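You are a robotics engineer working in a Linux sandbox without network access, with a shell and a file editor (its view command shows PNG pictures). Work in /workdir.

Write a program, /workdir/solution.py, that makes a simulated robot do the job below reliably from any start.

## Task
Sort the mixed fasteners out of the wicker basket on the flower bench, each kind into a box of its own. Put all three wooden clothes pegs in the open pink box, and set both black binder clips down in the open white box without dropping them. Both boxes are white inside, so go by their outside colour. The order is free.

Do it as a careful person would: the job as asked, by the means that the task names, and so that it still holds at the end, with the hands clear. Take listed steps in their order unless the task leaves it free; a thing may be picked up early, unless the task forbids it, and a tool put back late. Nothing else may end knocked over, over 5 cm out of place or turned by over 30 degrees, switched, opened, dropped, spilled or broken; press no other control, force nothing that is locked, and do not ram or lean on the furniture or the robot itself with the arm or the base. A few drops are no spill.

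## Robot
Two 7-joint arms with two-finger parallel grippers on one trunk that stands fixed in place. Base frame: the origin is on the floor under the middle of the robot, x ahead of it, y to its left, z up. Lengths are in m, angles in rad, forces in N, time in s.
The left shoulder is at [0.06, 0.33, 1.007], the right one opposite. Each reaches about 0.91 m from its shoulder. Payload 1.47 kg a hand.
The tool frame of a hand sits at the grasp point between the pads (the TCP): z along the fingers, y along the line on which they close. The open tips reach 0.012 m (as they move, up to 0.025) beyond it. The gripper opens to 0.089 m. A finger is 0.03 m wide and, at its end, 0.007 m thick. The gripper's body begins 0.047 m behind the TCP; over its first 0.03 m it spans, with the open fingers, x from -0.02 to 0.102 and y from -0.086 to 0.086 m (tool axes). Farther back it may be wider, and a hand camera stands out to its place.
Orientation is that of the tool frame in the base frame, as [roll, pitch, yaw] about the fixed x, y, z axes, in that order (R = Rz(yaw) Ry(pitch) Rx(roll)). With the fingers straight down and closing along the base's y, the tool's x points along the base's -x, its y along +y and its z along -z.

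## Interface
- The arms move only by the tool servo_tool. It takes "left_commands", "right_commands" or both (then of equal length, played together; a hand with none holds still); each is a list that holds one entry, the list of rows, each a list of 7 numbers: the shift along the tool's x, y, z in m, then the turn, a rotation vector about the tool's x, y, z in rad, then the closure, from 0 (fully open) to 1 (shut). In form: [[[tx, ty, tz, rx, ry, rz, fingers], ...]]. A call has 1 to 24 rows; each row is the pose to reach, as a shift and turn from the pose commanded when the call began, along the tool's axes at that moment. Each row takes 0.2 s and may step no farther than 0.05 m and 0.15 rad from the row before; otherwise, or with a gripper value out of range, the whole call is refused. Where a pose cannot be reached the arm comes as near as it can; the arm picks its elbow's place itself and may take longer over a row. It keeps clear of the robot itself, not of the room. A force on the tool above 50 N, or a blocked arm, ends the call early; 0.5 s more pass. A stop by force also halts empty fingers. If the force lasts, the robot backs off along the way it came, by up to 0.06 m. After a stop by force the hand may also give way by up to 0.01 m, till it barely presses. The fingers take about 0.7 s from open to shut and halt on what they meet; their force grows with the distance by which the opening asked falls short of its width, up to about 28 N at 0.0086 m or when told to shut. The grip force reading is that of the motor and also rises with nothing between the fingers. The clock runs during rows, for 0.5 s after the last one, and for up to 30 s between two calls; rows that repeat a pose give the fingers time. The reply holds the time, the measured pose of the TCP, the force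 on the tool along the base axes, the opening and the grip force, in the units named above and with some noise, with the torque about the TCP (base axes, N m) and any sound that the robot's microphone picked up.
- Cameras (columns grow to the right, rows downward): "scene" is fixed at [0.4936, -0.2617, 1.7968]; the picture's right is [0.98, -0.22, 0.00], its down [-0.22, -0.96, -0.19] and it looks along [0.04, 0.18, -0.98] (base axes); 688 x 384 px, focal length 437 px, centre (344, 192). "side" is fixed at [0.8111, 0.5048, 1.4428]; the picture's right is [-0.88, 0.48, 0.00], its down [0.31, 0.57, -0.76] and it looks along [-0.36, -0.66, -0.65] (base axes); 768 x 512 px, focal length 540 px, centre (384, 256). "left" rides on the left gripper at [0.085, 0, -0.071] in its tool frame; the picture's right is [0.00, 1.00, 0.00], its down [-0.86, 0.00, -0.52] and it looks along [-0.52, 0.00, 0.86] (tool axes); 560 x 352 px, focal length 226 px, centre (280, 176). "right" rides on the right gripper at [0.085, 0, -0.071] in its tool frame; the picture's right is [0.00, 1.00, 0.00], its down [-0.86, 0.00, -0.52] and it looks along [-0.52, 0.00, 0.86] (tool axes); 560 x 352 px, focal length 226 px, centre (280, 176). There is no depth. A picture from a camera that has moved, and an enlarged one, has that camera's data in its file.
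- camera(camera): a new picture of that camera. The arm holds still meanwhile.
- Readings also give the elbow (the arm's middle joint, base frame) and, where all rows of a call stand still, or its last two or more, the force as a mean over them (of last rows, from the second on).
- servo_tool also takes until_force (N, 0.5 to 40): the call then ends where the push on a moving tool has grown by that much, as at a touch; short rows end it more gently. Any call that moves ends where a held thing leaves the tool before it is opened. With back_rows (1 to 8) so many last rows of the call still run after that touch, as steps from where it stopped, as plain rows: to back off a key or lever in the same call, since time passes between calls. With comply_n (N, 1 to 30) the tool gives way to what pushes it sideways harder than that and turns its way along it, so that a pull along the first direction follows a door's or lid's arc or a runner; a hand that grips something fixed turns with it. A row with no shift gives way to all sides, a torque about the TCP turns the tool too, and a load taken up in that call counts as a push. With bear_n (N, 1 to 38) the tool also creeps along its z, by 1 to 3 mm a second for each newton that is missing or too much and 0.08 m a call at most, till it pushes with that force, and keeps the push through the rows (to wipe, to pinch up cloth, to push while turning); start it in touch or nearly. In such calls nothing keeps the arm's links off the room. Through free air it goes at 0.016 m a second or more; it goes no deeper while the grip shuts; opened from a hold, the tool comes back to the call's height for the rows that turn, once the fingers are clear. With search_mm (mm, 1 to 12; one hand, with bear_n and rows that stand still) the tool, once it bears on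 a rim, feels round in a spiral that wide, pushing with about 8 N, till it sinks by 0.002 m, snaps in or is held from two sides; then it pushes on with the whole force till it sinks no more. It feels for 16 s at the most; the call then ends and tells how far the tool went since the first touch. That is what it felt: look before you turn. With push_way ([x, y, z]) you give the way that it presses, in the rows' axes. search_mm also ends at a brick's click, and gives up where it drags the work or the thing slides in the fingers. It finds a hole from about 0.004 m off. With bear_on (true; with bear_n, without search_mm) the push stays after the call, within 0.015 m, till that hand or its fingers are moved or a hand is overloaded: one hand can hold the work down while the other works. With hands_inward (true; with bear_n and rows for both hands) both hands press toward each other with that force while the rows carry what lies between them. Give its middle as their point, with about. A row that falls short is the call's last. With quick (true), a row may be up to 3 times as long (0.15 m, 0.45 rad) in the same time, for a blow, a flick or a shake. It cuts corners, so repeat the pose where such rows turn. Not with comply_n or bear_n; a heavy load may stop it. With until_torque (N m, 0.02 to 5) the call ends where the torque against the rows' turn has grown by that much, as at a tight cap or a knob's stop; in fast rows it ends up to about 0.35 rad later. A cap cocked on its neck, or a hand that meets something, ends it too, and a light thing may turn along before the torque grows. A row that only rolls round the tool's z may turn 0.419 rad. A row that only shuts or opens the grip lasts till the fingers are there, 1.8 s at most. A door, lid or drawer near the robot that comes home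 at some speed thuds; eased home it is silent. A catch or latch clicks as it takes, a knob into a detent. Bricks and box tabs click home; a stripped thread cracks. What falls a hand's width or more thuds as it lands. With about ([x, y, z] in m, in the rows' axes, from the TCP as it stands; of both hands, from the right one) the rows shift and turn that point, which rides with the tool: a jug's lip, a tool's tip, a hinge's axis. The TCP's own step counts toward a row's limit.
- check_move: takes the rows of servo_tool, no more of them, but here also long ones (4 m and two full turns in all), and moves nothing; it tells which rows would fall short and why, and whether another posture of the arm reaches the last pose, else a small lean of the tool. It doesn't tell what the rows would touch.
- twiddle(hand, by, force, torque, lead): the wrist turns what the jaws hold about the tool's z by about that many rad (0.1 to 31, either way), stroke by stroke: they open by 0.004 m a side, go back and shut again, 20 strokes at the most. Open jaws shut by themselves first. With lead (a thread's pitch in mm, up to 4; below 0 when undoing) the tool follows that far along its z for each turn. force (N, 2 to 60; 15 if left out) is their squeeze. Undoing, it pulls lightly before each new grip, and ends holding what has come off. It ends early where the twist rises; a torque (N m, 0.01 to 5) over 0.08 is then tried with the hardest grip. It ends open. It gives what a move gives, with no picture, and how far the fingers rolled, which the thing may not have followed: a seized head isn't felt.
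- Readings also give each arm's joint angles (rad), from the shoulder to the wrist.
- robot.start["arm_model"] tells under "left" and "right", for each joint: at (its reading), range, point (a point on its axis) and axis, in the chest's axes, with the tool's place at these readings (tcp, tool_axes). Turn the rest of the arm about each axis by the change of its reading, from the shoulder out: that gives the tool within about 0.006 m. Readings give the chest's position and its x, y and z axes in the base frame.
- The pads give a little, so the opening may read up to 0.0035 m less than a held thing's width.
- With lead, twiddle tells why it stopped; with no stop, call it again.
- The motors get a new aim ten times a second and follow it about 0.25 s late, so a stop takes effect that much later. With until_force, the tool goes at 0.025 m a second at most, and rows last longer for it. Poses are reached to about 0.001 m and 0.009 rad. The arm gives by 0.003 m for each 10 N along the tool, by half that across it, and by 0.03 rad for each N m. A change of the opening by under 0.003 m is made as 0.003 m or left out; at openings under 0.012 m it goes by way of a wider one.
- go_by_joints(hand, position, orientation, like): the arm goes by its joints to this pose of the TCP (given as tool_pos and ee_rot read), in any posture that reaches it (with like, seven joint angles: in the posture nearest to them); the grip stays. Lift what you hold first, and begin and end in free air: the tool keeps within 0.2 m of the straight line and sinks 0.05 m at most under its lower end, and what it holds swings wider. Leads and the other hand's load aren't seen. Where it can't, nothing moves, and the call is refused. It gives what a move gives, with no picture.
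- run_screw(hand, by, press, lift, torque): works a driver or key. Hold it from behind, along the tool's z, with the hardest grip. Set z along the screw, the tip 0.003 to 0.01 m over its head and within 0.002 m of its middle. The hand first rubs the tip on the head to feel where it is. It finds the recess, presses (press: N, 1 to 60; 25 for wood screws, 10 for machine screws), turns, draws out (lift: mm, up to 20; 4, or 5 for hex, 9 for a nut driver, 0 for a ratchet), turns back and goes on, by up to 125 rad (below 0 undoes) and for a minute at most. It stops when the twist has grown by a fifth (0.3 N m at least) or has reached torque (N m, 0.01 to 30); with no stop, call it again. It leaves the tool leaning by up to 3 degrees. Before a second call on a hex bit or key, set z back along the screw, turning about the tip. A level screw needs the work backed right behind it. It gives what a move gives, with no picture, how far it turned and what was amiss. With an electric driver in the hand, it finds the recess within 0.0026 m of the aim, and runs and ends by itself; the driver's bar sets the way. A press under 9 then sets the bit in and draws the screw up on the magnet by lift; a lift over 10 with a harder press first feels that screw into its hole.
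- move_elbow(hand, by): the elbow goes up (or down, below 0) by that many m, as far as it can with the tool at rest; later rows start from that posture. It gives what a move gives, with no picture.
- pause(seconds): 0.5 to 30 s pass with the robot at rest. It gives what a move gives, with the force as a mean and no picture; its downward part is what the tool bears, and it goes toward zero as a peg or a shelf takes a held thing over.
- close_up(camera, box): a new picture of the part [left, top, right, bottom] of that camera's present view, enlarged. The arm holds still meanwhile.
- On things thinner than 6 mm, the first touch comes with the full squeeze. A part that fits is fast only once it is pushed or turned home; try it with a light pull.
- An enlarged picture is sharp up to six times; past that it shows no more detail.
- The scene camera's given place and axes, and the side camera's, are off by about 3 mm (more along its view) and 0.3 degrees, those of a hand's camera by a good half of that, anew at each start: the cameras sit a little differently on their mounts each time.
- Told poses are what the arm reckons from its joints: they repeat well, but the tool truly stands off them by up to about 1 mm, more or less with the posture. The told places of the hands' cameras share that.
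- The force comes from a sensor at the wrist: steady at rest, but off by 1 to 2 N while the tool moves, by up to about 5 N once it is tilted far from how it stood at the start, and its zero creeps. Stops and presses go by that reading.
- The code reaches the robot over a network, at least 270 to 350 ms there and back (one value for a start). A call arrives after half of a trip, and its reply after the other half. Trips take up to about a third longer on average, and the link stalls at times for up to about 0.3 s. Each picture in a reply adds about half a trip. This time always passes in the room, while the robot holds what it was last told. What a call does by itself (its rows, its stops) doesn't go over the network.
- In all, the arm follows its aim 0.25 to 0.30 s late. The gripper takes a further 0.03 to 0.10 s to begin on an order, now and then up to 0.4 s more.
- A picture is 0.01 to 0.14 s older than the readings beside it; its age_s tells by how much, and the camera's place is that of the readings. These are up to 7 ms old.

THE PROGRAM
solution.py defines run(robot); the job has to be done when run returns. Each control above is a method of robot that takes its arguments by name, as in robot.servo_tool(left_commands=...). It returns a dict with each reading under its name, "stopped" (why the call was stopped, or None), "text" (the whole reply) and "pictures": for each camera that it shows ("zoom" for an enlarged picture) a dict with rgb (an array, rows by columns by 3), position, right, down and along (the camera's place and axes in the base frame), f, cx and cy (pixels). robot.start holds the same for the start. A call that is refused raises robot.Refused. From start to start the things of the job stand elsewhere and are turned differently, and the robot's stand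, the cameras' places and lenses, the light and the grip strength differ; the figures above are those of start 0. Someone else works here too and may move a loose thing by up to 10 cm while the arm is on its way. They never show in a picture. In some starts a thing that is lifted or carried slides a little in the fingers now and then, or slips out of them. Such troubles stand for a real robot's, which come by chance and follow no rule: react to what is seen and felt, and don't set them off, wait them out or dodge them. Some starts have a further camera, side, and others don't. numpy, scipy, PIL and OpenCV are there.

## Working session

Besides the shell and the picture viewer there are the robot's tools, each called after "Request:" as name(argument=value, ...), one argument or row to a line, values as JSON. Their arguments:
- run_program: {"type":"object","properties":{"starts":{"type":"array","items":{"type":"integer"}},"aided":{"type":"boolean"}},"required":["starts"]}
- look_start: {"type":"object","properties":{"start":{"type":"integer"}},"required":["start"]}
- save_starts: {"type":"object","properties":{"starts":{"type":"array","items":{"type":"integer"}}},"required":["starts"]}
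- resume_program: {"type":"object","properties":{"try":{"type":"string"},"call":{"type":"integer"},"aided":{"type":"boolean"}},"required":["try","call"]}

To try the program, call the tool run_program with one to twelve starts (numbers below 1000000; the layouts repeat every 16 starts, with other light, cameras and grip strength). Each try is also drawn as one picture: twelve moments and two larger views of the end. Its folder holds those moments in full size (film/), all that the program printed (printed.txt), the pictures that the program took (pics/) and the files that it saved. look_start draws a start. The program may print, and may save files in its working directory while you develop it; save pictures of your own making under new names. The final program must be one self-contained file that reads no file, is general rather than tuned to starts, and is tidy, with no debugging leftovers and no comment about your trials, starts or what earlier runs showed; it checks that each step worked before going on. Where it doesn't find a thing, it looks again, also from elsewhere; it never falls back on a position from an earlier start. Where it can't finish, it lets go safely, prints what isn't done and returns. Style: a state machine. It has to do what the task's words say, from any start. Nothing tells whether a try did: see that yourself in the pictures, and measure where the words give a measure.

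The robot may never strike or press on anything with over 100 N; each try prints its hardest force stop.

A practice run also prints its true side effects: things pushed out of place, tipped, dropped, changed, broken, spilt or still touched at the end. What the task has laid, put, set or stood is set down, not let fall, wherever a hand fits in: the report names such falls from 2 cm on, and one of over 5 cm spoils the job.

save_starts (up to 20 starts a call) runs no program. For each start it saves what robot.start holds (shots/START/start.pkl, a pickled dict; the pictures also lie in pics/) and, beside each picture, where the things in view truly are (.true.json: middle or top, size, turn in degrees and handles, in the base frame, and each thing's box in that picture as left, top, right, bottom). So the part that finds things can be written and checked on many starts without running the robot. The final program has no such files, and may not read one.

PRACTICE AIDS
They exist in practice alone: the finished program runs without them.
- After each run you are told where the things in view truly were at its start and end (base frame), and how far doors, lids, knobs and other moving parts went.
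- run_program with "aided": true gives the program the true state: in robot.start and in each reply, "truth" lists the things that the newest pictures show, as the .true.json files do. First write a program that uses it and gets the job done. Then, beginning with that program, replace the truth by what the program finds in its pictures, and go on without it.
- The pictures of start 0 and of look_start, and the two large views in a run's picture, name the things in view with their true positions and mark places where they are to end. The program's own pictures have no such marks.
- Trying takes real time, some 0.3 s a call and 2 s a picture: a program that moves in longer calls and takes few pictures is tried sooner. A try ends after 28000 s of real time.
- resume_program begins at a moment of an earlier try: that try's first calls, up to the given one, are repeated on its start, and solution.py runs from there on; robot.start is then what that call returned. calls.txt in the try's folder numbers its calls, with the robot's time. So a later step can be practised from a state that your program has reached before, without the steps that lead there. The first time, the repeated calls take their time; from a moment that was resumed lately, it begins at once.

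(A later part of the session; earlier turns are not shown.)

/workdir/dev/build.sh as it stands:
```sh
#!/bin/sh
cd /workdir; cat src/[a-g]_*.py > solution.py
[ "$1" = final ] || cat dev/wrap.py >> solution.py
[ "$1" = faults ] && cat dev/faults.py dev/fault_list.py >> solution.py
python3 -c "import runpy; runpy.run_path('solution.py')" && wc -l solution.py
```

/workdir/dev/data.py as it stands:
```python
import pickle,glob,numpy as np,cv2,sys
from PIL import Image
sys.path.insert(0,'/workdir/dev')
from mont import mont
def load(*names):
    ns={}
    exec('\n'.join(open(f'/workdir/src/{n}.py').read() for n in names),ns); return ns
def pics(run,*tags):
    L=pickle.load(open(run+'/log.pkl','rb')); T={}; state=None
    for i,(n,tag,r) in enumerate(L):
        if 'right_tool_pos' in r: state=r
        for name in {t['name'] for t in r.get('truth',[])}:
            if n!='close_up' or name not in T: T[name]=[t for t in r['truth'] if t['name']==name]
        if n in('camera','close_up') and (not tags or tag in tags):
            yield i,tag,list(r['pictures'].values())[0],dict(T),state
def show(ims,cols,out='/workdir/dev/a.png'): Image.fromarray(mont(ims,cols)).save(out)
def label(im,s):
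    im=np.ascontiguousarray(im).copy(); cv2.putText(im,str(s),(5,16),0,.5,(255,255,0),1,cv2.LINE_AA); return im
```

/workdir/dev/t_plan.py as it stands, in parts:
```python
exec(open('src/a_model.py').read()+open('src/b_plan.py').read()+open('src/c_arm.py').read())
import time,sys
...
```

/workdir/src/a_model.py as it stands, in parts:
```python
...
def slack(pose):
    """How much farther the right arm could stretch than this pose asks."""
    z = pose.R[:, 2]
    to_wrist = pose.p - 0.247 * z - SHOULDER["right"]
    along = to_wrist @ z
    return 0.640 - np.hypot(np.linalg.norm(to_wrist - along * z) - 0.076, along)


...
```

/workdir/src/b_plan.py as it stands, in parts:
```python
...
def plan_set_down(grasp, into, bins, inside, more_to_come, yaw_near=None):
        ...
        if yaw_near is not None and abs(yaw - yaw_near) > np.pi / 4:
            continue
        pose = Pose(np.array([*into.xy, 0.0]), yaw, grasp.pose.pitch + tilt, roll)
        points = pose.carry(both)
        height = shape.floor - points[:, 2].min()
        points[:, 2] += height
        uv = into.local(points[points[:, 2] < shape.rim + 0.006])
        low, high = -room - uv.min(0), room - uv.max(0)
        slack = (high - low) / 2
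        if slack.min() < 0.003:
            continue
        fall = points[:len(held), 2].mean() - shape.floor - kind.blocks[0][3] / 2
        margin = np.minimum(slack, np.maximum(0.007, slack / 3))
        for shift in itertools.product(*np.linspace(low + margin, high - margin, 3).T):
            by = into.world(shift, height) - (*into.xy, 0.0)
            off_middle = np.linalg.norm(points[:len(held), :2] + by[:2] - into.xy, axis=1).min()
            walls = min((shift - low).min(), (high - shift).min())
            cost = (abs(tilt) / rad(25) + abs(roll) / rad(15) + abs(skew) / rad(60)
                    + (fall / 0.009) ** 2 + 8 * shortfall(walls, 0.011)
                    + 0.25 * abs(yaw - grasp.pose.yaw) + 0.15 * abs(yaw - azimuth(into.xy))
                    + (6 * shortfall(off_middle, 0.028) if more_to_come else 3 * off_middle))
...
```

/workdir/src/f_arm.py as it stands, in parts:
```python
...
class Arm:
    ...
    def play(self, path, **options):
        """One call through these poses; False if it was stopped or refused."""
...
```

```bash
cd /workdir && cat src/d_see.py src/e_items.py
```

```text
# ---------------------------------------------------------------- pictures

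class View:
    """A picture with its camera. Solids are point sets that hide what lies behind them."""

    def __init__(self, picture, solids=(), camera_error=0.0, cast=1.0):
        self.rgb = (np.asarray(picture["rgb"]) / cast).astype(np.float32)
        self.position = np.asarray(picture["position"], float) + camera_error
        self.axes = np.array([picture["right"], picture["down"], picture["along"]], float)
        self.f, self.centre = picture["f"], np.array([picture["cx"], picture["cy"]])
        hidden = np.zeros(self.rgb.shape[:2], np.uint8)
        for solid in solids:
            outline = cv2.convexHull(self.project(solid).clip(-9000, 9000).astype(np.int32))
            cv2.fillConvexPoly(hidden, outline, 1)
        margin = np.ones((int(self.f / 25) | 1,) * 2)
        self.free = 1.0 - cv2.dilate(hidden, margin).astype(np.float32)

    def project(self, points):
        own = (np.asarray(points, float) - self.position) @ self.axes.T
        return self.centre + self.f * own[..., :2] / np.maximum(own[..., 2:], 1e-3)

    def blurred(self, grain, z):
        """The picture without detail finer than the grain, at that height."""
        sigma = 0.45 * grain * self.f / max(self.position[2] - z, 0.05)
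        return cv2.GaussianBlur(self.rgb, (0, 0), max(sigma, 0.3))

    def sample(self, points, image=None):
        """The colours at a grid of points, and which of the points are in plain view."""
        at = (self.project(points) - 0.5).astype(np.float32)
        colours = cv2.remap(self.rgb if image is None else image, at, None, cv2.INTER_LINEAR,
                            borderMode=cv2.BORDER_REPLICATE)
        return colours, cv2.remap(self.free, at, None, cv2.INTER_LINEAR) > 0.99


def grid(half_u, half_v, grain):
    """Plane coordinates of a picture whose columns run along u and rows along v."""
    u, v = (np.arange(-n, n + 1) * grain for n in (round(half_u / grain), round(half_v / grain)))
    return np.stack(np.meshgrid(u, v), -1)


def ramp(x, zero, one):
    return np.clip((x - zero) / (one - zero), 0, 1)


def logarithm(rgb):
    return np.log(rgb + 12.0)


def box_mean(image, columns, rows):
    return cv2.blur(image.astype(np.float32), (int(columns) | 1, int(rows) | 1),
                    borderType=cv2.BORDER_CONSTANT)


def shifted(image, columns, rows):
    """At each pixel, the value that lies so many columns and rows away."""
    move = np.array([[1, 0, -columns], [0, 1, -rows]], np.float32)
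    return cv2.warpAffine(image, move, image.shape[1::-1])


def whitish(rgb):
    top = rgb.max(-1) + 1
    return ramp(rgb.min(-1) / top, 0.55, 0.70) * ramp(top, 35, 70)


def tan_coloured(rgb):
    r, g, b = np.moveaxis(logarithm(rgb), -1, 0)
    return ramp(r - b, 0.18, 0.32) * ramp(r - g, -0.02, 0.05) * ramp(g - b, 0.05, 0.15)


# ---------------------------------------------------------------- finding the containers

def rim_outline(shape):
    """Half sizes and height of the rim's outer edge."""
    return np.add(shape.half_rim, shape.wall), shape.rim - shape.wall / 2 * (shape is BASKET)


def rim_candidates(view, shape, middle, radius):
    """Places where four straight edges at rim height enclose the right colour, best first."""
    half, z = rim_outline(shape)
    grain, colour = (0.004, tan_coloured) if shape is BASKET else (0.0025, whitish)
    image, (hu, hv) = view.blurred(grain, z), half / grain
    uv = grid(*[radius + half.max() + 0.01] * 2, grain)
    near, found = np.linalg.norm(uv, axis=-1) < radius, []
    for yaw in rad(np.arange(0, 180 if shape is BASKET else 90, 3)):
        frame = Placed(middle, yaw)
        rgb, seen = view.sample(frame.world(uv, z), image)
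        level, inner = logarithm(rgb), cv2.erode(seen.astype(np.float32), np.ones((3, 3)))
        score = box_mean(np.where(seen, colour(rgb), 0.6), 1.8 * hu, 1.8 * hv) ** 4
        for du, dv in ((1, 0), (0, 1)):
            slope = cv2.Sobel(level, -1, du, dv, scale=0.125) * inner[..., None]
            slope = box_mean(slope, 1 + 12 * dv, 1 + 12 * du)
            for side in (-1, 1):
                edge = np.linalg.norm(np.maximum(-side * slope, 0), axis=-1)
                edge = np.where(inner > 0, edge / (edge + 0.12), 0.2)
                edge = cv2.dilate(edge, np.ones((1 + 2 * dv, 1 + 2 * du)))
                edge = box_mean(edge, 1 + 1.6 * hu * dv, 1 + 1.6 * hv * du)
                score *= np.sqrt(np.abs(shifted(edge, side * hu * du, side * hv * dv)))
        score *= near
        peaks = (score == cv2.dilate(score, np.ones((21, 21)))) & (score > 0.04)
        found += [(float(s), Bin(frame.world(at, z)[:2], yaw, shape))
                  for s, at in zip(score[peaks], uv[peaks])]
    kept = []
    for score, candidate in sorted(found, key=lambda c: -c[0]):
        if all(np.linalg.norm(candidate.xy - k.xy) > 1.7 * half.min() for _, k in kept):
            kept.append((score, candidate))
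    return kept


@dataclass
class RimFit:
    """A container as fitted, by how much it looks too large, and on each of its four sides
    how many of six stretches are in view and how many of these show the rim."""
    bin: Bin
    excess: float
    seen: np.ndarray
    met: np.ndarray

    @property
    def plausible(self):
        return self.met.sum() >= max(14, 0.6 * self.seen.sum())

    @property
    def certain(self):
        return (self.met.sum() >= max(12, 0.85 * self.seen.sum())
                and np.all(self.met >= np.maximum(self.seen / 2, 1)))


def fit_rim(view, guess):
    """Lay the rim's outline on the edges near it."""
    shape = guess.shape
    half, z = rim_outline(shape)
    normals = np.repeat([(1, 0), (0, 1), (-1, 0), (0, -1)], 6, axis=0)
    tangents = normals[:, ::-1] * (-1, 1)
    lengths = (np.abs(tangents) @ half - shape.corner * 1.5 - 0.004) / 3
    places = normals * half + tangents * (np.tile(np.arange(6) - 2.5, 4) * lengths)[:, None]
    lever = places[:, 0] * normals[:, 1] - places[:, 1] * normals[:, 0]
    design = np.column_stack([normals, lever, np.ones(24)])
    image, fit, excess = view.blurred(shape.wall / 5, z), guess, 0.0

    def strip(k, across):
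        along = np.linspace(-0.5, 0.5, 25)[:, None, None] * lengths[k] * tangents[k]
        return view.sample(fit.world(places[k] + along + across[:, None] * normals[k], z), image)

    for span in (0.009, 0.005, 0.003):
        offsets, weights, seen = np.zeros(24), np.zeros(24), np.zeros(24, bool)
        across = excess + np.arange(-span, span + 1e-6, 0.00025)
        for k in range(24):
            rgb, in_view = strip(k, across)
            if in_view.all():
                profile = np.sqrt(rgb).mean(0)
                slope = ndimage.gaussian_filter1d(profile, 2, axis=0, order=1, mode="nearest")
                edge = np.linalg.norm(np.minimum(slope, 0), axis=-1)
                edge *= 1 - 0.5 * ((across - excess) / span) ** 2
                offsets[k], weights[k] = across[edge.argmax()], min(edge.max() / 0.15, 1)
                seen[k] = True
        step = optimize.least_squares(
            lambda x: np.append(weights * (design @ x - offsets), x * (0.05, 0.05, 0.005, 0.3)),
            np.zeros(4), loss="cauchy", f_scale=span / 6, x_scale=0.001).x
        fit, excess = Bin(fit.world(step[:2], z)[:2], fit.yaw + step[2], shape), step[3]
    colour = tan_coloured if shape is BASKET else whitish
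    within = np.array([colour(strip(k, excess - np.linspace(0.002, 0.008, 7))[0]).mean()
                       for k in range(24)])
    met = ((np.abs(design @ step - offsets) < 0.0008 + shape.wall / 8) & (weights > 0.3)
           & (within > 0.5))
    return RimFit(fit, excess, seen.reshape(4, 6).sum(1), met.reshape(4, 6).sum(1))


def find_containers(view, shape):
    """The containers of a shape that show in a picture from high above, clearest first."""
    found = []
    for score, guess in rim_candidates(view, shape, view.position[:2] + (0.08, 0), 0.42)[:5]:
        fit = fit_rim(view, guess)
        if score > 0.25 and fit.certain or score > 0.36 and fit.plausible:
            found.append(fit.bin)
    return found


def find_again(view, old):
    """A fit of a known container, which may have been moved; None if it doesn't show."""
    unmoved = fit_rim(view, old)
    if unmoved.certain:
        return unmoved
    for _, guess in rim_candidates(view, old.shape, old.xy, 0.125)[:3]:
        if (moved := fit_rim(view, guess)).certain:
            return moved
    stayed = np.linalg.norm(unmoved.bin.xy - old.xy) < 0.006
    return unmoved if unmoved.plausible and stayed else None


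def colour_inside(view, box):
    return np.median(view.sample(box.world(grid(0.05, 0.05, 0.005), BOX.rim))[0], (0, 1))


def colour_outside(view, box, neighbours):
    """Pink if the box's outside is clearly redder than its inside, else white; None if no
    outer wall shows."""
    half, rim = rim_outline(BOX)
    inside, wall = colour_inside(view, box), grid(0.055, 0.012, 0.004)
    eye, colours = box.local(view.position), []
    for normal in np.array([(1, 0), (0, 1), (-1, 0), (0, -1)]):
        if eye @ normal - half[0] > 0.12 * (view.position[2] - rim):
            uv = normal * half + wall[..., :1] * normal[::-1]
            points = box.world(uv, rim - 0.03 + wall[..., 1])
            rgb, seen = view.sample(points)
            rays = view.position - points
            for other in neighbours:
                at_its_rim = points + rays * (other.shape.rim - points[..., 2:]) / rays[..., 2:]
                seen &= other.beyond_rim(at_its_rim) > 0.005
            colours += list(logarithm(rgb[seen]) - logarithm(inside))
    if len(colours) < 60:
        return None
    r, g, _ = np.median(colours, 0)
    return "pink" if r - g > 0.16 else "white"


# ---------------------------------------------------------------- finding the fasteners

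MM = 0.001


def patch(u0, u1, v0, v1, slant=0.0):
    """Points, a millimetre apart, of a part of a fastener's top view (in mm)."""
    u, v = np.meshgrid(np.arange(u0, u1 + 0.1), np.arange(v0, v1 + 0.1))
    return np.column_stack([u.ravel(), (v + slant * u).ravel()])


def mirrored(points):
    return np.vstack([points, points * (1, -1)])


# For each way to lie: the height at which it shows, the turn after which it looks the same,
# the least score, and its zones (cue, points, weight). A zone of negative weight should be
# free of its cue.
LOOKS = {
    PEG: (0.014, 180, 0.50, [
        *[("plain wood", patch(u, u + 21, -2, 2), 0.4) for u in (-32, -10.5, 11)],
        ("plain wood", mirrored(patch(-32, 32, 5.5, 8.5)), -1.0),
        ("plain wood", patch(36, 45, -2, 2), -0.4), ("plain wood", patch(-45, -36, -2, 2), -0.4)]),
    PEG_ON_SIDE: (0.008, 360, 0.55, [
        *[("light wood", patch(u, u + 19, 3.8, 4.8, 0.07) * (1, side), 0.2)
          for u in (-31, -11, 9) for side in (-1, 1)],
        ("metal", patch(-1, 1, -1, 1), 0.6), ("light wood", patch(12, 34, -1.5, 1.5), -0.5),
        ("light wood", mirrored(patch(-31, 28, 9, 11, 0.07)), -0.6)]),
    CLIP: (0.008, 360, 0.32, [
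        ("black", patch(-7, 7, 1, 14), 0.6), ("black", patch(-7, 7, -14, -1), 0.6),
        *[("edge", side, 0.3) for side in (
            patch(-6, 6, 16, 16), patch(-6, 6, -16, -16), patch(-9, -9, -13, 13))],
        *[("wire", patch(12, 38, 2, 6, 0.08) * (1, side), 0.15) for side in (-1, 1)],
        ("black", mirrored(patch(-8, 8, 17, 23)), -0.8),
        ("black", patch(10, 16, -15, 15), -0.4), ("black", patch(-16, -10, -15, 15), -0.4)]),
}


def hues(rgb):
    """Redness and yellowness, both zero for grey."""
    r, g, b = np.moveaxis(np.log(rgb + 6), -1, 0)
    return r - g, g - b


def cues(rgb, seen, on_white):
    """Maps of what the surface is like, from a top view with two pixels to the millimetre."""
    rgb = np.where(seen[..., None], rgb, np.median(rgb[seen], 0))
    coarse = cv2.resize(rgb, None, fx=0.25, fy=0.25, interpolation=cv2.INTER_AREA)
    ground = cv2.medianBlur(coarse.clip(0, 255).astype(np.uint8), 31).astype(np.float32)
    ground = cv2.resize(ground, rgb.shape[1::-1])

    soft = cv2.GaussianBlur(rgb, (0, 0), 1.0)
    light, (red, yellow) = logarithm(soft.mean(-1)), hues(soft)
    lighter = light - logarithm(ground.mean(-1))
    slope = np.hypot(*np.gradient(light))
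    usual_slope = cv2.blur(slope, (61, 61)) + 0.02
    rough = cv2.GaussianBlur(slope, (0, 0), 1.8) / usual_slope
    thin = cv2.morphologyEx(light, cv2.MORPH_TOPHAT, np.ones((7, 7)))
    wood = tan_coloured(soft) * ramp(red, 0.42, 0.32) * ramp(yellow, 0.75, 0.60)
    grey, not_green = ramp(yellow, 0.24, 0.12) * ramp(red, 0.45, 0.30), ramp(red, -0.2, -0.08)

    if on_white:
        # Shadows are dark here too, but less so than a clip beside them, and have no outline.
        darkest = cv2.erode(cv2.medianBlur(lighter.astype(np.float32), 5), np.ones((21, 21)))
        black = ramp(lighter / np.minimum(darkest, -0.4), 0.35, 0.55) * (1 - wood)
        edge = cv2.dilate(ramp(slope, 0.025, 0.06), np.ones((7, 7)))
    else:
        # A clip may mirror the wicker's colour, but apart from its wires it has no weave.
        unwired = cv2.morphologyEx(light, cv2.MORPH_OPEN, np.ones((9, 9)))
        weave = cv2.GaussianBlur(np.hypot(*np.gradient(unwired)), (0, 0), 1.5) / usual_slope
        dim = ramp(light - logarithm(np.maximum(ground.mean(-1), 70)), 0.3, 0.0)
        black = np.maximum(grey * dim, ramp(lighter, -0.15, -0.40)) * ramp(weave, 0.45, 0.20)
        edge = 1.0
        overexposed = ramp(soft[..., 1], 215, 230)
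        wood = np.maximum(wood, overexposed)

    maps = {
        "plain wood": wood * ramp(rough, 0.50, 0.25) * ramp(lighter, -0.6, -0.3),
        "light wood": wood * np.maximum(ramp(lighter, -0.05, 0.2), 1 - tan_coloured(ground)),
        "black": cv2.medianBlur((255 * black * not_green).astype(np.uint8), 13) / 255,
        "edge": edge,
        "metal": ramp(np.hypot(red, yellow), 0.22, 0.12) * ramp(lighter, -0.5, -0.1),
        "wire": cv2.dilate(grey * not_green * ramp(thin, 0.04, 0.14), np.ones((5, 5))),
    }
    return {name: cv2.GaussianBlur(np.where(seen, m, 0.15), (0, 0), 0.8)[::2, ::2].astype(np.float32)
            for name, m in maps.items()}


def likeness(zones, mean_of):
    """How well a fastener's zones show their cues, given a way to take a zone's mean."""
    score = 1.0
    for cue, points, weight in zones:
        mean = mean_of(cue, points)
        score = score * np.clip(mean if weight > 0 else 1 - mean, 0.01, 1) ** abs(weight)
    return score


def matches(maps, zones, period):
    """The poses (column, row, turn) at which the zones fit the cue maps, with their scores."""
    def everywhere(turn):
        def mean_of(cue, points):
            at = np.round(points @ turn2(turn).T).astype(int)
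            low = np.minimum(at.min(0), 0)
            kernel = np.zeros((np.maximum(at.max(0), 0) - low + 1)[::-1], np.float32)
            np.add.at(kernel, tuple((at - low).T[::-1]), 1 / len(at))
            return cv2.filter2D(maps[cue], -1, kernel, anchor=tuple(map(int, -low)),
                                borderType=cv2.BORDER_CONSTANT)
        return likeness(zones, mean_of)

    turns = rad(np.arange(0, period, 5))
    scores = np.array([everywhere(turn) for turn in turns], np.float32)
    best, found = scores.max(0), []
    peaks = np.argwhere((best == cv2.dilate(best, np.ones((9, 9)))) & (best > 0.15))
    for row, column in sorted(peaks, key=lambda at: -best[tuple(at)])[:10]:
        start = np.array([column, row, turns[scores[:, row, column].argmax()]])
        fit = optimize.minimize(
            lambda x: -likeness(zones, lambda cue, points: zone_mean(maps[cue], points, x)),
            start, method="Nelder-Mead", options=dict(
                initial_simplex=start + np.vstack([np.zeros(3), np.diag([1, 1, 0.04])]),
                xatol=0.05, fatol=0.002))
        found.append((-fit.fun, fit.x))
    return found


def zone_mean(image, points, pose):
    at = points @ turn2(pose[2]).T + pose[:2]
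    return ndimage.map_coordinates(image, at.T[::-1], order=1).mean()


def find_items(view, area, half, floor, where, strictness=1.0):
    """The fasteners that lie on a floor, within a rectangle of it."""
    uv, found = grid(*np.round(half, 3), MM / 2), []
    for kind, (top, period, least, zones) in LOOKS.items():
        rgb, seen = view.sample(area.world(uv, floor + top))
        if not seen.any():
            continue
        maps = cues(rgb, seen, on_white=where in WANTED)
        for score, pose in matches(maps, zones, period):
            xy = area.world(uv[0, 0] + pose[:2] * MM, floor)[:2]
            if score > least * strictness:
                found.append(Item(xy, wrap(area.yaw + pose[2]), kind, floor, where, score))
    kept = []
    for item in sorted(found, key=lambda i: -i.score):
        core = item.world(patch(-6, 6, 0, 0) * MM * (1 if item.kind is CLIP else 5), floor)
        if all(np.mean(k.distance(core, blocks=1) < 0.003) < 0.5 for k in kept):
            kept.append(item)
    return kept


def on_runner(view, place):
    """Whether the bench's green runner shows on both sides of this place."""
    shares = []
    for side in (-1, 1):
        rgb, seen = view.sample(place.world(grid(0.035, 0.012, MM) + (0, side * 0.024), BENCH))
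        if seen.mean() > 0.15:
            shares.append(np.mean(hues(rgb[seen])[0] < -0.15))
    return min(shares, default=0.0) > 0.15


def over_white_floor(view, box):
    rgb, seen = view.sample(box.world(grid(0.055, 0.055, 2 * MM), BOX.floor))
    return seen.any() and np.mean(np.hypot(*hues(rgb[seen])) < 0.25) > 0.5
```

```bash
cd /workdir && cat src/f_arm.py src/g_job.py
```

```text
# ---------------------------------------------------------------- the arm and its camera

UNFOLDED = dict(hand="right", position=[0.40, -0.15, 1.10], orientation=[3.14, 0.0, 0.0],
                like=[0.49, -0.31, 0.0, 1.98, 0.0, 1.48, 0.49])


def between(start, end, step):
    """Evenly spaced poses that lead from one pose to another."""
    shift, turn = end.p - start.p, end.angles - start.angles
    count = int(max(np.linalg.norm(shift) / step, np.abs(turn).sum() / 0.13)) + 1
    return [Pose(start.p + shift * k, *(start.angles + turn * k))
            for k in np.arange(1, count + 1) / count]


def within_reach(pose):
    """The pose, drawn in toward the shoulder if the arm would have to stretch for it."""
    way = azimuth(pose.p)
    return pose.shifted(min(slack(pose) - 0.012, 0.0) * np.array([np.cos(way), np.sin(way), 0.0]))


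class Arm:
    """Straight moves of one hand, and its latest readings."""

    def __init__(self, robot, hand, reading=None):
        self.robot, self.hand, self.reading = robot, hand, reading or robot.start
        self.opening = self.width

    @property
    def width(self):
        return self.reading[self.hand + "_width"]

    @property
    def pose(self):
        p = np.array(self.reading[self.hand + "_tool_pos"])
        R = Rotation.from_euler("xyz", self.reading[self.hand + "_ee_rot"]).as_matrix()
        yaw, roll, dip = Rotation.from_matrix(R @ FINGERS_DOWN).as_euler("ZXY")
        return Pose(p, unwound(yaw, p, self.hand), -dip, roll)

    def play(self, path, **options):
        """One call through these poses; False if it was stopped or refused."""
        start, closure = self.pose, float(np.clip(1 - self.opening / FULL_OPENING, 0, 1))
        back = start.R.T
        rows = [[*(back @ (q.p - start.p)), *Rotation.from_matrix(back @ q.R).as_rotvec(), closure]
                for q in path]
        try:
            self.reading = self.robot.servo_tool(**{self.hand + "_commands": [rows]}, **options)
        except self.robot.Refused:
            return False
        stopped = self.reading["stopped"]
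        if stopped and "left the tool" in stopped:
            self.reading = self.robot.pause(seconds=1.0)
        return not stopped

    def grip(self, opening):
        self.opening = opening
        return self.play([self.pose] * 2)

    def move(self, *goals, step=0.04, **options):
        """Go through the goals on straight lines; False if it was stopped or fell short."""
        goals, end = list(goals), goals[-1]
        for _ in range(12):
            last, path = self.pose, []
            while goals and len(path) < 24:
                path += between(last, goals[0], step)
                if len(path) <= 24:
                    last = goals.pop(0)
            if not self.play(path[:24], **options):
                return False
            if not goals:
                break
        return (np.linalg.norm(self.pose.p - end.p) < 0.004
                and np.abs(self.pose.angles - end.angles).max() < 0.05)

    def rise(self):
        """Straight up to where the hand is free to travel."""
        for _ in range(2):
            if self.pose.p[2] < CARRY_Z - 0.005:
                self.move(self.pose.at_height(CARRY_Z), step=0.02)

    def travel(self, goal, step=0.04):
        """Rise and go to a pose in free air, on a way that bends inward where the arm would
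        have to stretch. An arm that jams at a joint's end unfolds and sets out again."""
        self.rise()
        for _ in range(2):
            way = [within_reach(q) for q in between(self.pose, goal, 0.7 * step)[:-1]]
            if self.move(*way, goal, step=step):
                return True
            if self.reading["stopped"] or not self.unfold():
                break
        return False

    def unfold(self):
        try:
            self.reading = self.robot.go_by_joints(**UNFOLDED)
        except self.robot.Refused:
            return False
        return not self.reading["stopped"]


class Camera:
    """The hand camera, corrected for its mounting error and for the colour of the light."""

    def __init__(self, arm):
        self.arm, self.error, self.cast = arm, np.zeros(3), np.ones(3)

    def go_to(self, place, yaw=0.0, pitch=rad(22)):
        pose = Pose(np.zeros(3), unwound(yaw, place), pitch)
        return self.arm.travel(within_reach(pose.shifted(place - pose.R @ CAMERA_IN_TOOL)))

    def as_view(self, picture, solids):
        pose = self.arm.pose
        fingers = [pose.carry(part) for part in finger_parts(self.arm.width)]
        return View(picture, [*fingers, *solids], pose.R @ self.error, self.cast)

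    def look(self, solids=()):
        hand = self.arm.hand
        return self.as_view(self.arm.robot.camera(camera=hand)["pictures"][hand], solids)

    def close_up(self, view, area, half, z, solids=()):
        """An enlarged picture of a level rectangle; the view itself if that isn't in it."""
        at = view.project(area.world(np.multiply(half, [(1, 1), (1, -1), (-1, 1), (-1, -1)]), z))
        low, high = np.maximum(at.min(0), 0), np.minimum(at.max(0), view.rgb.shape[1::-1])
        if (high - low).min() < 30:
            return view
        reply = self.arm.robot.close_up(camera=self.arm.hand, box=[*map(float, (*low, *high))])
        return self.as_view(reply["pictures"]["zoom"], solids)


# ---------------------------------------------------------------- the job

class State(Enum):
    PARK = auto()
    SURVEY = auto()
    CALIBRATE = auto()
    INSPECT = auto()
    CHOOSE = auto()
    APPROACH = auto()
    GRASP = auto()
    DRAG = auto()
    CARRY = auto()
    LOWER = auto()
    RELEASE = auto()
    CHECK = auto()
    COUNT = auto()
    SEARCH = auto()
    FINISH = auto()
    DONE = auto()


# The left arm folds back with its elbow inboard, since a wall stands on that side.
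LEFT_ARM_PARKED = dict(hand="left", position=[0.25, 0.36, 1.16], orientation=[3.14, 0.0, -2.34],
                       like=[-0.16, -0.87, 0.0, 2.16, 0.0, 1.86, -2.5])
SURVEY_PLACES = np.array([(0.43, -0.12, 1.30), (0.45, -0.38, 1.28), (0.45, 0.10, 1.28),
                          (0.56, -0.22, 1.26), (0.36, -0.26, 1.30)])
SEARCH_PLACES = list(itertools.product((0.40, 0.52, 0.64), np.arange(-0.50, 0.10, 0.14)))
MOST_VISITS = 30
MOST_FAILURES = 4
AWKWARD = 9.0


def apart(one, other):
    return np.linalg.norm(one.xy - other.xy) > 0.1


class Job:
    """Each state is the method of its name, which returns the next state."""

    def __init__(self, robot):
        self.robot, self.arm = robot, Arm(robot, "right")
        self.camera = Camera(self.arm)
        self.visits = Counter()
        self.bins = {}
        self.items = []
        self.failed = []
        self.unchecked = []
        self.searched = []
        self.last_seen = SURVEY_PLACES[0, :2]
        self.item = self.plan = self.destination = self.target = None
        self.refusals = 0

    def run(self):
        state = State.PARK
        while state is not State.DONE:
            self.visits[state] += 1
            if self.visits[state] > MOST_VISITS and not self.holding():
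                state = State.FINISH
            state = getattr(self, state.name.lower())()

    # ------------------------------------------------------------ what is known

    def holding(self):
        return self.arm.opening == 0 and self.arm.width > 0.004

    def inside(self, name):
        return [i for i in self.items if i.where == name]

    def others(self, item):
        return [i for i in self.items if i is not item]

    def failures(self, item):
        return sum(f.kind.box == item.kind.box and np.linalg.norm(f.xy - item.xy) < 0.012
                   for f in self.failed)

    def to_do(self):
        return [i for i in self.items if i.where != i.kind.box and self.failures(i) < MOST_FAILURES]

    def missing(self):
        have = Counter(i.where for i in self.items if i.where == i.kind.box)
        return Counter(WANTED) - have

    def colour_of(self, box, neighbours, view):
        """The colour of a box, seen from aside if the view shows none of its outer walls."""
        if colour := colour_outside(view, box, neighbours):
            return colour
        for aside in ((0.0, -0.20), (0.0, 0.20), (0.16, 0.0)):
            self.camera.go_to(np.append(box.xy + aside, 1.20), pitch=rad(31))
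            view = self.camera.look()
            fit = find_again(view, box)
            if colour := fit and colour_outside(view, fit.bin, neighbours):
                return colour
        return None

    def refit(self, name, view):
        """Find a container again; its contents move with it. Gives the fit, or None."""
        old = self.bins[name]
        fit = find_again(view, old)
        if fit:
            turn = wrap(fit.bin.yaw - old.yaw, np.pi / 2 if old.shape is BOX else np.pi)
            new = self.bins[name] = replace(fit.bin, yaw=old.yaw + turn)
            for item in self.inside(name):
                item.xy, item.yaw = new.world(old.local(item.xy), 0.0)[:2], item.yaw + turn
        return fit

    def stand_over(self, name, aside=(0.0, 0.0), higher=0.0):
        """Bring the camera to where it sees a container's whole rim."""
        it = self.bins[name]
        if it.shape is BASKET:
            self.camera.go_to(it.world(aside, 1.14 + higher), wrap(it.yaw + np.pi / 2, np.pi))
        else:
            turn = np.clip(self.arm.pose.yaw - azimuth(it.xy), -2.0, 2.0)
            self.camera.go_to(it.world(aside, 1.06 + higher), azimuth(it.xy) + turn)

    def look_into(self, name, aside=(0.0, 0.0)):
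        """Take stock of a container from above; False if it isn't there."""
        self.arm.rise()
        self.arm.opening = FULL_OPENING
        for _ in range(3):
            was = self.bins[name]
            self.stand_over(name, aside)
            view = self.camera.look()
            if not self.refit(name, view):
                return False
            if np.linalg.norm(self.bins[name].xy - was.xy) < 0.02:
                break
        here = self.bins[name]
        half, floor = np.add(here.shape.half_floor, 0.012), here.shape.floor
        view = self.camera.close_up(view, here, half, floor + 0.01)
        self.items = [i for i in self.items if i.where != name]
        self.items += [i for i in find_items(view, here, half, floor, name)
                       if here.beyond_wall(i.points(blocks=1)).max() < 0.005]
        return True

    def look_on_bench(self, place):
        area, half = Placed(place, 0.0), (0.11, 0.14)
        solids = [b.solid() for b in self.bins.values()]
        self.camera.go_to(area.world((0, 0), 1.10), pitch=rad(28))
        view = self.camera.close_up(self.camera.look(solids), area, half, BENCH, solids)
        for item in find_items(view, area, half, BENCH, "bench"):
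            whole = outside_rectangle(*area.local(item.xy), *half) < -0.045
            known = clearance(item.world([(0, 0)], BENCH), self.items) < 0.003
            if whole and not known and item.kind.box in self.missing() and on_runner(view, item):
                self.items.append(item)

    def look_again_at_item(self):
        """Take the chosen item's place from a close picture; False if it has gone."""
        old, half = self.item, (0.07, 0.07)
        view = self.camera.close_up(self.camera.look(), old, half, old.floor + 0.01)
        self.items = self.others(old)
        for new in find_items(view, old, half, old.floor, old.where, strictness=0.85):
            if new.kind.box == old.kind.box and np.linalg.norm(new.xy - old.xy) < 0.012:
                self.item = new
                self.items.append(new)
                return True
        return False

    def try_again(self):
        """Note a failure at the chosen item, and come up with empty fingers."""
        self.failed.append(self.item)
        if self.holding():
            self.arm.grip(self.arm.width + RELEASE)
        self.arm.rise()
        if self.item.where in WANTED:
            self.unchecked.append(self.item.where)
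        if self.item.where == "bench":
            self.last_seen, self.searched = self.item.xy, []
        return State.CHECK

    def lost(self):
        """The item has left the fingers, and may have fallen anywhere near."""
        print(f"The {self.item.kind.name} slipped out.")
        self.last_seen, self.searched, self.unchecked = self.arm.pose.p[:2], [], list(WANTED)
        self.arm.rise()
        return State.CHECK

    # ------------------------------------------------------------ states

    def park(self):
        """Take the left arm out of the right one's way."""
        try:
            at = self.robot.go_by_joints(**LEFT_ARM_PARKED)["left_tool_pos"]
            if np.allclose(at, LEFT_ARM_PARKED["position"], atol=0.05):
                return State.SURVEY
        except self.robot.Refused:
            pass
        if self.visits[State.PARK] > 2:
            return State.SURVEY
        left = Arm(self.robot, "left", self.robot.pause(seconds=0.5))
        left.move(left.pose.shifted((-0.02, 0.03, 0.02)))
        return State.PARK

    def survey(self):
        """Find the basket, and tell the boxes apart by their outer walls."""
        found = {}
        self.arm.opening = FULL_OPENING
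        for place in np.roll(SURVEY_PLACES, 1 - self.visits[State.SURVEY], axis=0):
            self.camera.go_to(place, pitch=rad(31))
            view = self.camera.look()
            for basket in find_containers(view, BASKET):
                found.setdefault("basket", basket)
            boxes = find_containers(view, BOX) if found else []
            for box in boxes:
                if len(found) < 3 and all(apart(box, known) for known in found.values()):
                    neighbours = [b for b in (*found.values(), *boxes) if apart(box, b)]
                    if colour := self.colour_of(box, neighbours, view):
                        found.setdefault(colour, box)
            if len(found) == 3:
                self.bins, self.items = found, []
                self.unchecked = list(WANTED) if self.visits[State.CHOOSE] else []
                return State.CHECK if self.camera.error.any() else State.CALIBRATE
        print("Not found:", ", ".join(sorted({"basket", *WANTED} - set(found))))
        return State.SURVEY if self.visits[State.SURVEY] < 2 else State.FINISH

    def calibrate(self):
        """See the white box from opposite sides: the two fits differ by twice the camera's
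        offset, the rim's size tells its height, and the inside tells the colour of white."""
        fits = []
        for side in (-1, 1):
            box = self.bins["white"]
            self.camera.go_to(box.world((0, 0), 1.06), azimuth(box.xy) + side * np.pi / 2)
            view = self.camera.look()
            fits.append(self.refit("white", view))
            if not fits[-1]:
                return State.SURVEY
        first, second = fits
        too_large = (first.excess + second.excess) / 2 / rim_outline(BOX)[0][0]
        error = np.array([*(first.bin.xy - second.bin.xy) / 2,
                          -too_large * (view.position[2] - BOX.rim)])
        if np.linalg.norm(error[:2]) > 0.006:
            return State.CALIBRATE if self.visits[State.CALIBRATE] < 3 else State.CHECK
        white = colour_inside(view, second.bin)
        self.camera.error, self.camera.cast = error @ self.arm.pose.R, white / white.mean()
        return State.CHECK

    def check(self):
        """See what lies in the boxes whose contents may have changed."""
        while self.unchecked:
            if not self.look_into(self.unchecked.pop()):
                return State.SURVEY
        return State.INSPECT

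    def inspect(self):
        return State.CHOOSE if self.look_into("basket") else State.SURVEY

    def choose(self):
        """Take the easiest item next; one that is awkward to reach is dragged free first."""
        plans = [(item, *plan_grasp(item, self.bins.values(), self.others(item)))
                 for item in self.to_do()]
        if not plans:
            return State.COUNT
        self.item, self.plan, cost = min(plans, key=lambda p: min(p[2], 20) + 4 * self.failures(p[0]))
        drag_first = self.failures(self.item) in ((0, 2) if cost > AWKWARD else (2,))
        return State.DRAG if self.plan is None or drag_first else State.APPROACH

    def approach(self):
        self.arm.opening = self.plan.opening
        if self.arm.travel(self.plan.entry.at_height(CARRY_Z)) and self.look_again_at_item():
            self.plan, _ = plan_grasp(self.item, self.bins.values(), self.others(self.item),
                                      self.plan.pose.yaw)
            if self.plan:
                return State.GRASP
        return self.try_again()

    def grasp(self):
        arm, plan = self.arm, self.plan
        arm.opening = plan.opening
        if (arm.move(plan.entry.at_height(CARRY_Z))
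                and arm.move(plan.entry.shifted((0, 0, 0.01)), until_force=5)):
            arm.move(plan.entry, plan.pose, step=0.004, until_force=4)
        if np.linalg.norm(arm.pose.p - plan.pose.p) > 0.004:
            return self.try_again()
        arm.grip(0.0)
        self.items = self.others(self.item)
        if abs(arm.width - self.item.kind.width) > (0.003 if self.item.kind is CLIP else 0.006):
            return self.try_again()
        arm.move(plan.entry, plan.entry.at_height(CARRY_Z), step=0.025)
        self.destination, self.refusals = self.item.kind.box, 0
        return State.CARRY if self.holding() else self.lost()

    def drag(self):
        """Press lightly on the item with shut fingers, and draw it away from what is in the way."""
        arm = self.arm
        self.camera.go_to(self.item.world((0, 0), 1.06), azimuth(self.item.xy))
        if not self.look_again_at_item():
            return self.try_again()
        item, view, bins = self.item, self.camera.look(), self.bins.values()
        by = way_into_the_open(item, bins, self.others(item), lambda xy: (
            item.where != "bench" or on_runner(view, Placed(xy, np.pi / 2))))
        plan = None if by is None else plan_drag(item, by, bins, self.others(item))
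        if plan:
            pose, arm.opening = plan.pose, max(plan.opening, 0.001)
            if (arm.travel(pose.at_height(CARRY_Z))
                    and arm.move(pose.shifted((0, 0, 0.014)), until_force=5)
                    and not arm.move(pose.shifted((0, 0, -0.010)), step=0.001, until_force=2.5)):
                arm.move(arm.pose.shifted(by), step=0.003, bear_n=3, push_way=[*-pose.R[2]])
                if item.where == "bench":
                    item.xy = item.xy + by[:2]
        return self.try_again()

    def carry(self):
        """Bring the item over its destination, and aim by a picture taken there."""
        arm, name, yaw = self.arm, self.destination, None
        settled = False
        for _ in range(5):
            into, inside = self.bins[name], self.inside(name)
            self.target = plan_set_down(self.plan, into, self.bins.values(), inside,
                                        len(inside) + 1 < WANTED.get(name, 0), yaw)
            if self.target is None:
                break
            arrived = arm.travel(self.target.at_height(CARRY_Z), step=0.04)
            if not self.holding():
                return self.lost()
            if settled and arrived:
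                return State.LOWER
            if not self.find_while_holding(name):
                break
            settled = np.linalg.norm(self.bins[name].xy - into.xy) < 0.015
            yaw = self.target.yaw if settled else None
        if not self.holding():
            return self.lost()
        if name == "basket":
            return State.FINISH
        self.destination = "basket"
        return State.CARRY

    def find_while_holding(self, name):
        for higher in (None, 0.06, 0.14):
            if higher:
                self.stand_over(name, higher=higher)
            held = self.arm.pose.carry(self.plan.held_points())
            if self.refit(name, self.camera.look([held])):
                return True
        return False

    def lower(self):
        """Go down till the item rests on the floor. If something else stops the hand, aim
        again; after that, put the item back to take it afresh."""
        arm, into = self.arm, self.bins[self.destination]
        if arm.move(self.target.shifted((0, 0, 0.010)), until_force=4):
            arm.move(self.target.shifted((0, 0, -0.009)), step=0.001, until_force=3)
        if not self.holding():
            return self.lost()
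        is_down = arm.pose.p[2] - self.target.p[2] < (0.022 if self.refusals else 0.012)
        if is_down and (into.shape is BASKET or over_white_floor(self.camera.look(), into)):
            return State.RELEASE
        self.refusals += 1
        if self.refusals > 1:
            self.destination = "basket"
        return State.CARRY if self.refusals < 5 else State.FINISH

    def release(self):
        self.arm.grip(self.arm.width + RELEASE)
        self.arm.rise()
        self.searched = []
        if self.destination in WANTED:
            self.unchecked.append(self.destination)
        return State.CHECK

    def count(self):
        """With nothing left to fetch, count what is in both boxes."""
        if not all(self.look_into(name) for name in WANTED):
            return State.SURVEY
        if self.to_do():
            return State.CHOOSE
        return State.SEARCH if self.missing() else State.FINISH

    def search(self):
        """Look for what is missing: over the bench, then in the containers from aside."""
        self.arm.opening = FULL_OPENING
        for place in sorted(SEARCH_PLACES, key=lambda p: np.linalg.norm(p - self.last_seen)):
            in_basket = self.bins["basket"].beyond_rim(np.array(place)) < -0.03
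            if place not in self.searched and not in_basket:
                self.searched.append(place)
                self.look_on_bench(np.array(place))
                if self.to_do():
                    return State.CHOOSE
        for name, side in itertools.product(self.bins, (-0.4, 0.4)):
            if (name, side) not in self.searched:
                self.searched.append((name, side))
                if not self.look_into(name, side * np.array(self.bins[name].shape.half_floor)):
                    return State.SURVEY
                if self.to_do() or not self.missing():
                    return State.CHOOSE
        return State.FINISH

    def finish(self):
        arm = self.arm
        if self.holding():
            arm.move(arm.pose.at_height(BENCH + 0.02), until_force=3)
            arm.grip(arm.width + RELEASE)
        arm.rise()
        arm.opening = FULL_OPENING
        arm.move(arm.pose.at_height(max(arm.pose.p[2], CARRY_Z + 0.12)))
        for name, number in self.missing().items():
            kind = PEG if name == PEG.box else CLIP
            print(f"Not done: {number} {kind.name}(s) not seen in the {name} box.")
        if not self.missing():
            print("Done: three pegs are in the pink box and two clips in the white one.")
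        return State.DONE


def run(robot):
    Job(robot).run()
```

```bash
cd /workdir && cat dev/wrap.py dev/faults.py dev/fault_list.py dev/notes.py dev/pp.py; ls runs | tail -40
```

```text
# ---- development wrapper: records every call
import pickle as _pickle


class _Recorder:
    def __init__(self, robot):
        self._robot, self.start, self.Refused = robot, robot.start, robot.Refused
        self.log, self.notes, self.tag = [("start", "", robot.start)], [], ""

    def __getattr__(self, name):
        def call(**k):
            try:
                r = getattr(self._robot, name)(**k)
            except self.Refused as e:
                print("REFUSED", self.tag, e)
                raise
            self.log.append((name, self.tag, dict(r, args={a: b for a, b in k.items() if "commands" not in a})))
            if r.get("stopped") and "as much as was asked" not in r["stopped"]:
                print("[%d] %s STOP" % (len(self.log) - 1, self.tag), r["stopped"][:40], r.get("right_tool_pos"))
            return r
        return call


def run(robot):
    rec = _Recorder(robot)
    job, trace = Job(rec), []
    if robot.start['t'] > 0: job.visits[State.CHOOSE] = 1
    if 'FAULTS' in globals(): _inject(job, rec)
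    def plain(i): return i and (i.where, "C" if i.kind is CLIP else "P" if i.kind is PEG else "V", i.xy.round(4).tolist(), round(float(np.degrees(i.yaw))), round(float(i.score), 2))
    def pose(q): return q and (q.p.round(4).tolist(), np.degrees(q.angles).round(1).tolist())
    for st in State:
        if st is State.DONE: continue
        def wrapped(f=getattr(job, st.name.lower()), name=st.name.lower()):
            rec.tag, first = name, len(rec.log)
            if name in ("survey", "grasp", "drag", "lower", "release", "search", "count"): trace.append(name[:2] + (plain(job.item)[1] if name in ("grasp", "drag") else ""))
            nxt = f()
            rec.notes.append(dict(state=name, first=first, last=len(rec.log) - 1, item=plain(job.item), items=[plain(i) for i in job.items], at=pose(job.arm.pose), width=job.arm.width,
                plan=job.plan and (*pose(job.plan.pose), round(job.plan.opening, 4)), target=pose(job.target), dest=job.destination, error=job.camera.error.tolist(), cast=job.camera.cast.tolist(),
                bins={k: (b.xy.round(4).tolist(), round(float(np.degrees(b.yaw)), 1)) for k, b in job.bins.items()}))
            return nxt
        setattr(job, st.name.lower(), wrapped)
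    try:
        job.run()
    finally:
        print(" ".join(trace).replace(" lo re", "+"))
        _pickle.dump(rec.log, open("log.pkl", "wb")); _pickle.dump(rec.notes, open("notes.pkl", "wb"))


# ---- development only: faults put in on purpose, to practise the recovery paths
import os as _os, re as _re


def _inject(job, rec):
    m = _re.search(r"start(\d+)", _os.getcwd())
    key = int(m.group(1)) if m else round(rec.start["right_tool_pos"][0] * 1e4)
    fault = FAULTS[key % len(FAULTS)] if not isinstance(FAULTS, dict) else FAULTS.get(key)
    print("fault", key, fault)
    if not fault: return
    what, kind, *a = fault
    if what == "scatter":
        global MOST_VISITS
        MOST_VISITS = 30 + 3 * a[0]; rng, left, plain = np.random.default_rng(key), [a[0]], job.carry
        def scatter():
            if not left[0]: return plain()
            left[0] -= 1; arm = job.arm; half = np.array(BASKET.half_floor)
            uv = rng.uniform(-1, 1, 2) * (half - 0.03); k = rng.integers(2); uv[k] = np.sign(uv[k]) * (half[k] - rng.uniform(0.012, 0.035))
            p = job.bins["basket"].world(uv, CARRY_Z)
            q = Pose(p, azimuth(p) + rng.uniform(-2, 2), job.plan.pose.pitch)
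            arm.move(q); arm.move(q.at_height(0.915)); arm.grip(0.06); arm.rise()
            return State.INSPECT
        job.carry = scatter
        return
    state = {"drop": "carry", "shift": "carry", "late": "lower"}[what]
    plain, done = getattr(job, state), []
    def hooked():
        if done or (job.item.kind is CLIP) != (kind == "C"): return plain()
        done.append(1); arm = job.arm
        if what == "drop":
            where, uv, yaw, z = a
            if where == "runner":
                spots = [np.array([x, y, BENCH]) for x in np.arange(.44, .62, .02) for y in np.arange(-.42, -.08, .02)]
                p = min(spots, key=lambda p: abs(min(b.beyond_rim(p) for b in job.bins.values()) - uv))
            else: p = job.bins[where].world(uv, 0.0)
            q = Pose(np.array([p[0], p[1], CARRY_Z]), unwound(rad(yaw), p), rad(15))
            arm.move(q); arm.move(q.at_height(z)); arm.grip(0.06); arm.rise(); arm.grip(0.0)
            return job.lost()
        name = job.destination; by = np.array(a[0])
        job.bins[name] = replace(job.bins[name], xy=job.bins[name].xy + by)
        for i in job.inside(name): i.xy = i.xy + by
        if what == "late":
            job.target = job.target.shifted((*by, 0)); arm.move(job.target.at_height(CARRY_Z))
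        return plain()
    setattr(job, state, hooked)
FAULTS = [("scatter", "", 7)]
import pickle,sys,glob,numpy as np
run=sorted(glob.glob('/workdir/runs/*'+sys.argv[1]))[-1]; only=sys.argv[2:]
N=pickle.load(open(run+'/notes.pkl','rb')); L=pickle.load(open(run+'/log.pkl','rb'))
for n in N:
    s=n['state']
    if only and s not in only: continue
    o=f"{n['first']}-{n['last']} {s} "; d=lambda k:((np.array(n['at'][0])-n[k][0])*1e3).round(1).tolist()
    if s in('survey','calibrate'): o+=str(n['bins'])+str(np.round(n['error'],4))
    elif s in('check','inspect','count','search'): o+=' '.join(f'{i[0][0]}:{i[1]}{np.round(i[2],3).tolist()}{i[3]}/{i[4]}' for i in n['items'] if (i[0]=='basket')==(s=='inspect'))
    elif s in('choose','approach','drag'): o+=f"{n['item']} {n['plan'] and n['plan'][1:]}"
    elif s=='grasp': o+=f"w {n['width']}"
    elif s=='carry': o+=f"{n['dest']} {n['bins'].get(n['dest'])} {n['target']}"
    elif s=='lower': o+=f"off {d('target')} w {n['width']}"
    else: continue
    print(o)
import sys; sys.path.insert(0,'/workdir/dev')
from data import *
ims=[]; cache={}
for a in sys.argv[2:]:
    run,idx=a.split(':'); run=sorted(glob.glob('/workdir/runs/*'+run))[-1]
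    L=cache.setdefault(run,None) or pickle.load(open(run+'/log.pkl','rb')); cache={run:L}
    for i in idx.split(','):
        while not L[int(i)][2].get('pictures') or L[int(i)][0] not in ('camera','close_up'): i=int(i)+1
        im=list(L[int(i)][2]['pictures'].values())[0]['rgb']; k=min(480/im.shape[1],302/im.shape[0])
        ims.append(label(cv2.resize(im,None,fx=k,fy=k,interpolation=cv2.INTER_AREA),f'{run[-3:]} {i} {L[int(i)][1]}'))
show(ims,int(sys.argv[1]))
012_start40
012_start41
012_start43
013_start50
014_start48
014_start49
014_start51
014_start52
014_start53
014_start54
014_start55
014_start56
015_start49
015_start57
015_start58
015_start59
015_start60
015_start61
015_start62
015_start63
016_start66
016_start67
016_start68
016_start69
016_start70
016_start71
017_start72
017_start74
017_start75
017_start76
017_start78
017_start83
018_start200
018_start201
018_start202
018_start203
018_start204
018_start205
019_start202
020_start200
```

```bash
cd /workdir && python3 - <<'E'
import re
p='src/b_plan.py'; s=open(p).read()
s=s.replace("""        slack = (high - low) / 2
        if slack.min() < 0.003:""","""        play = (high - low) / 2
        if play.min() < 0.003:""").replace("margin = np.minimum(slack, np.maximum(0.007, slack / 3))","margin = np.minimum(play, np.maximum(0.007, play / 3))")
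open(p,'w').write(s)
E
dev/build.sh; df -h /workdir | tail -1; du -sh runs
```

```text
1419 solution.py
/dev/vda        252G  5.2G   76G   7% /
3.6G	runs
```

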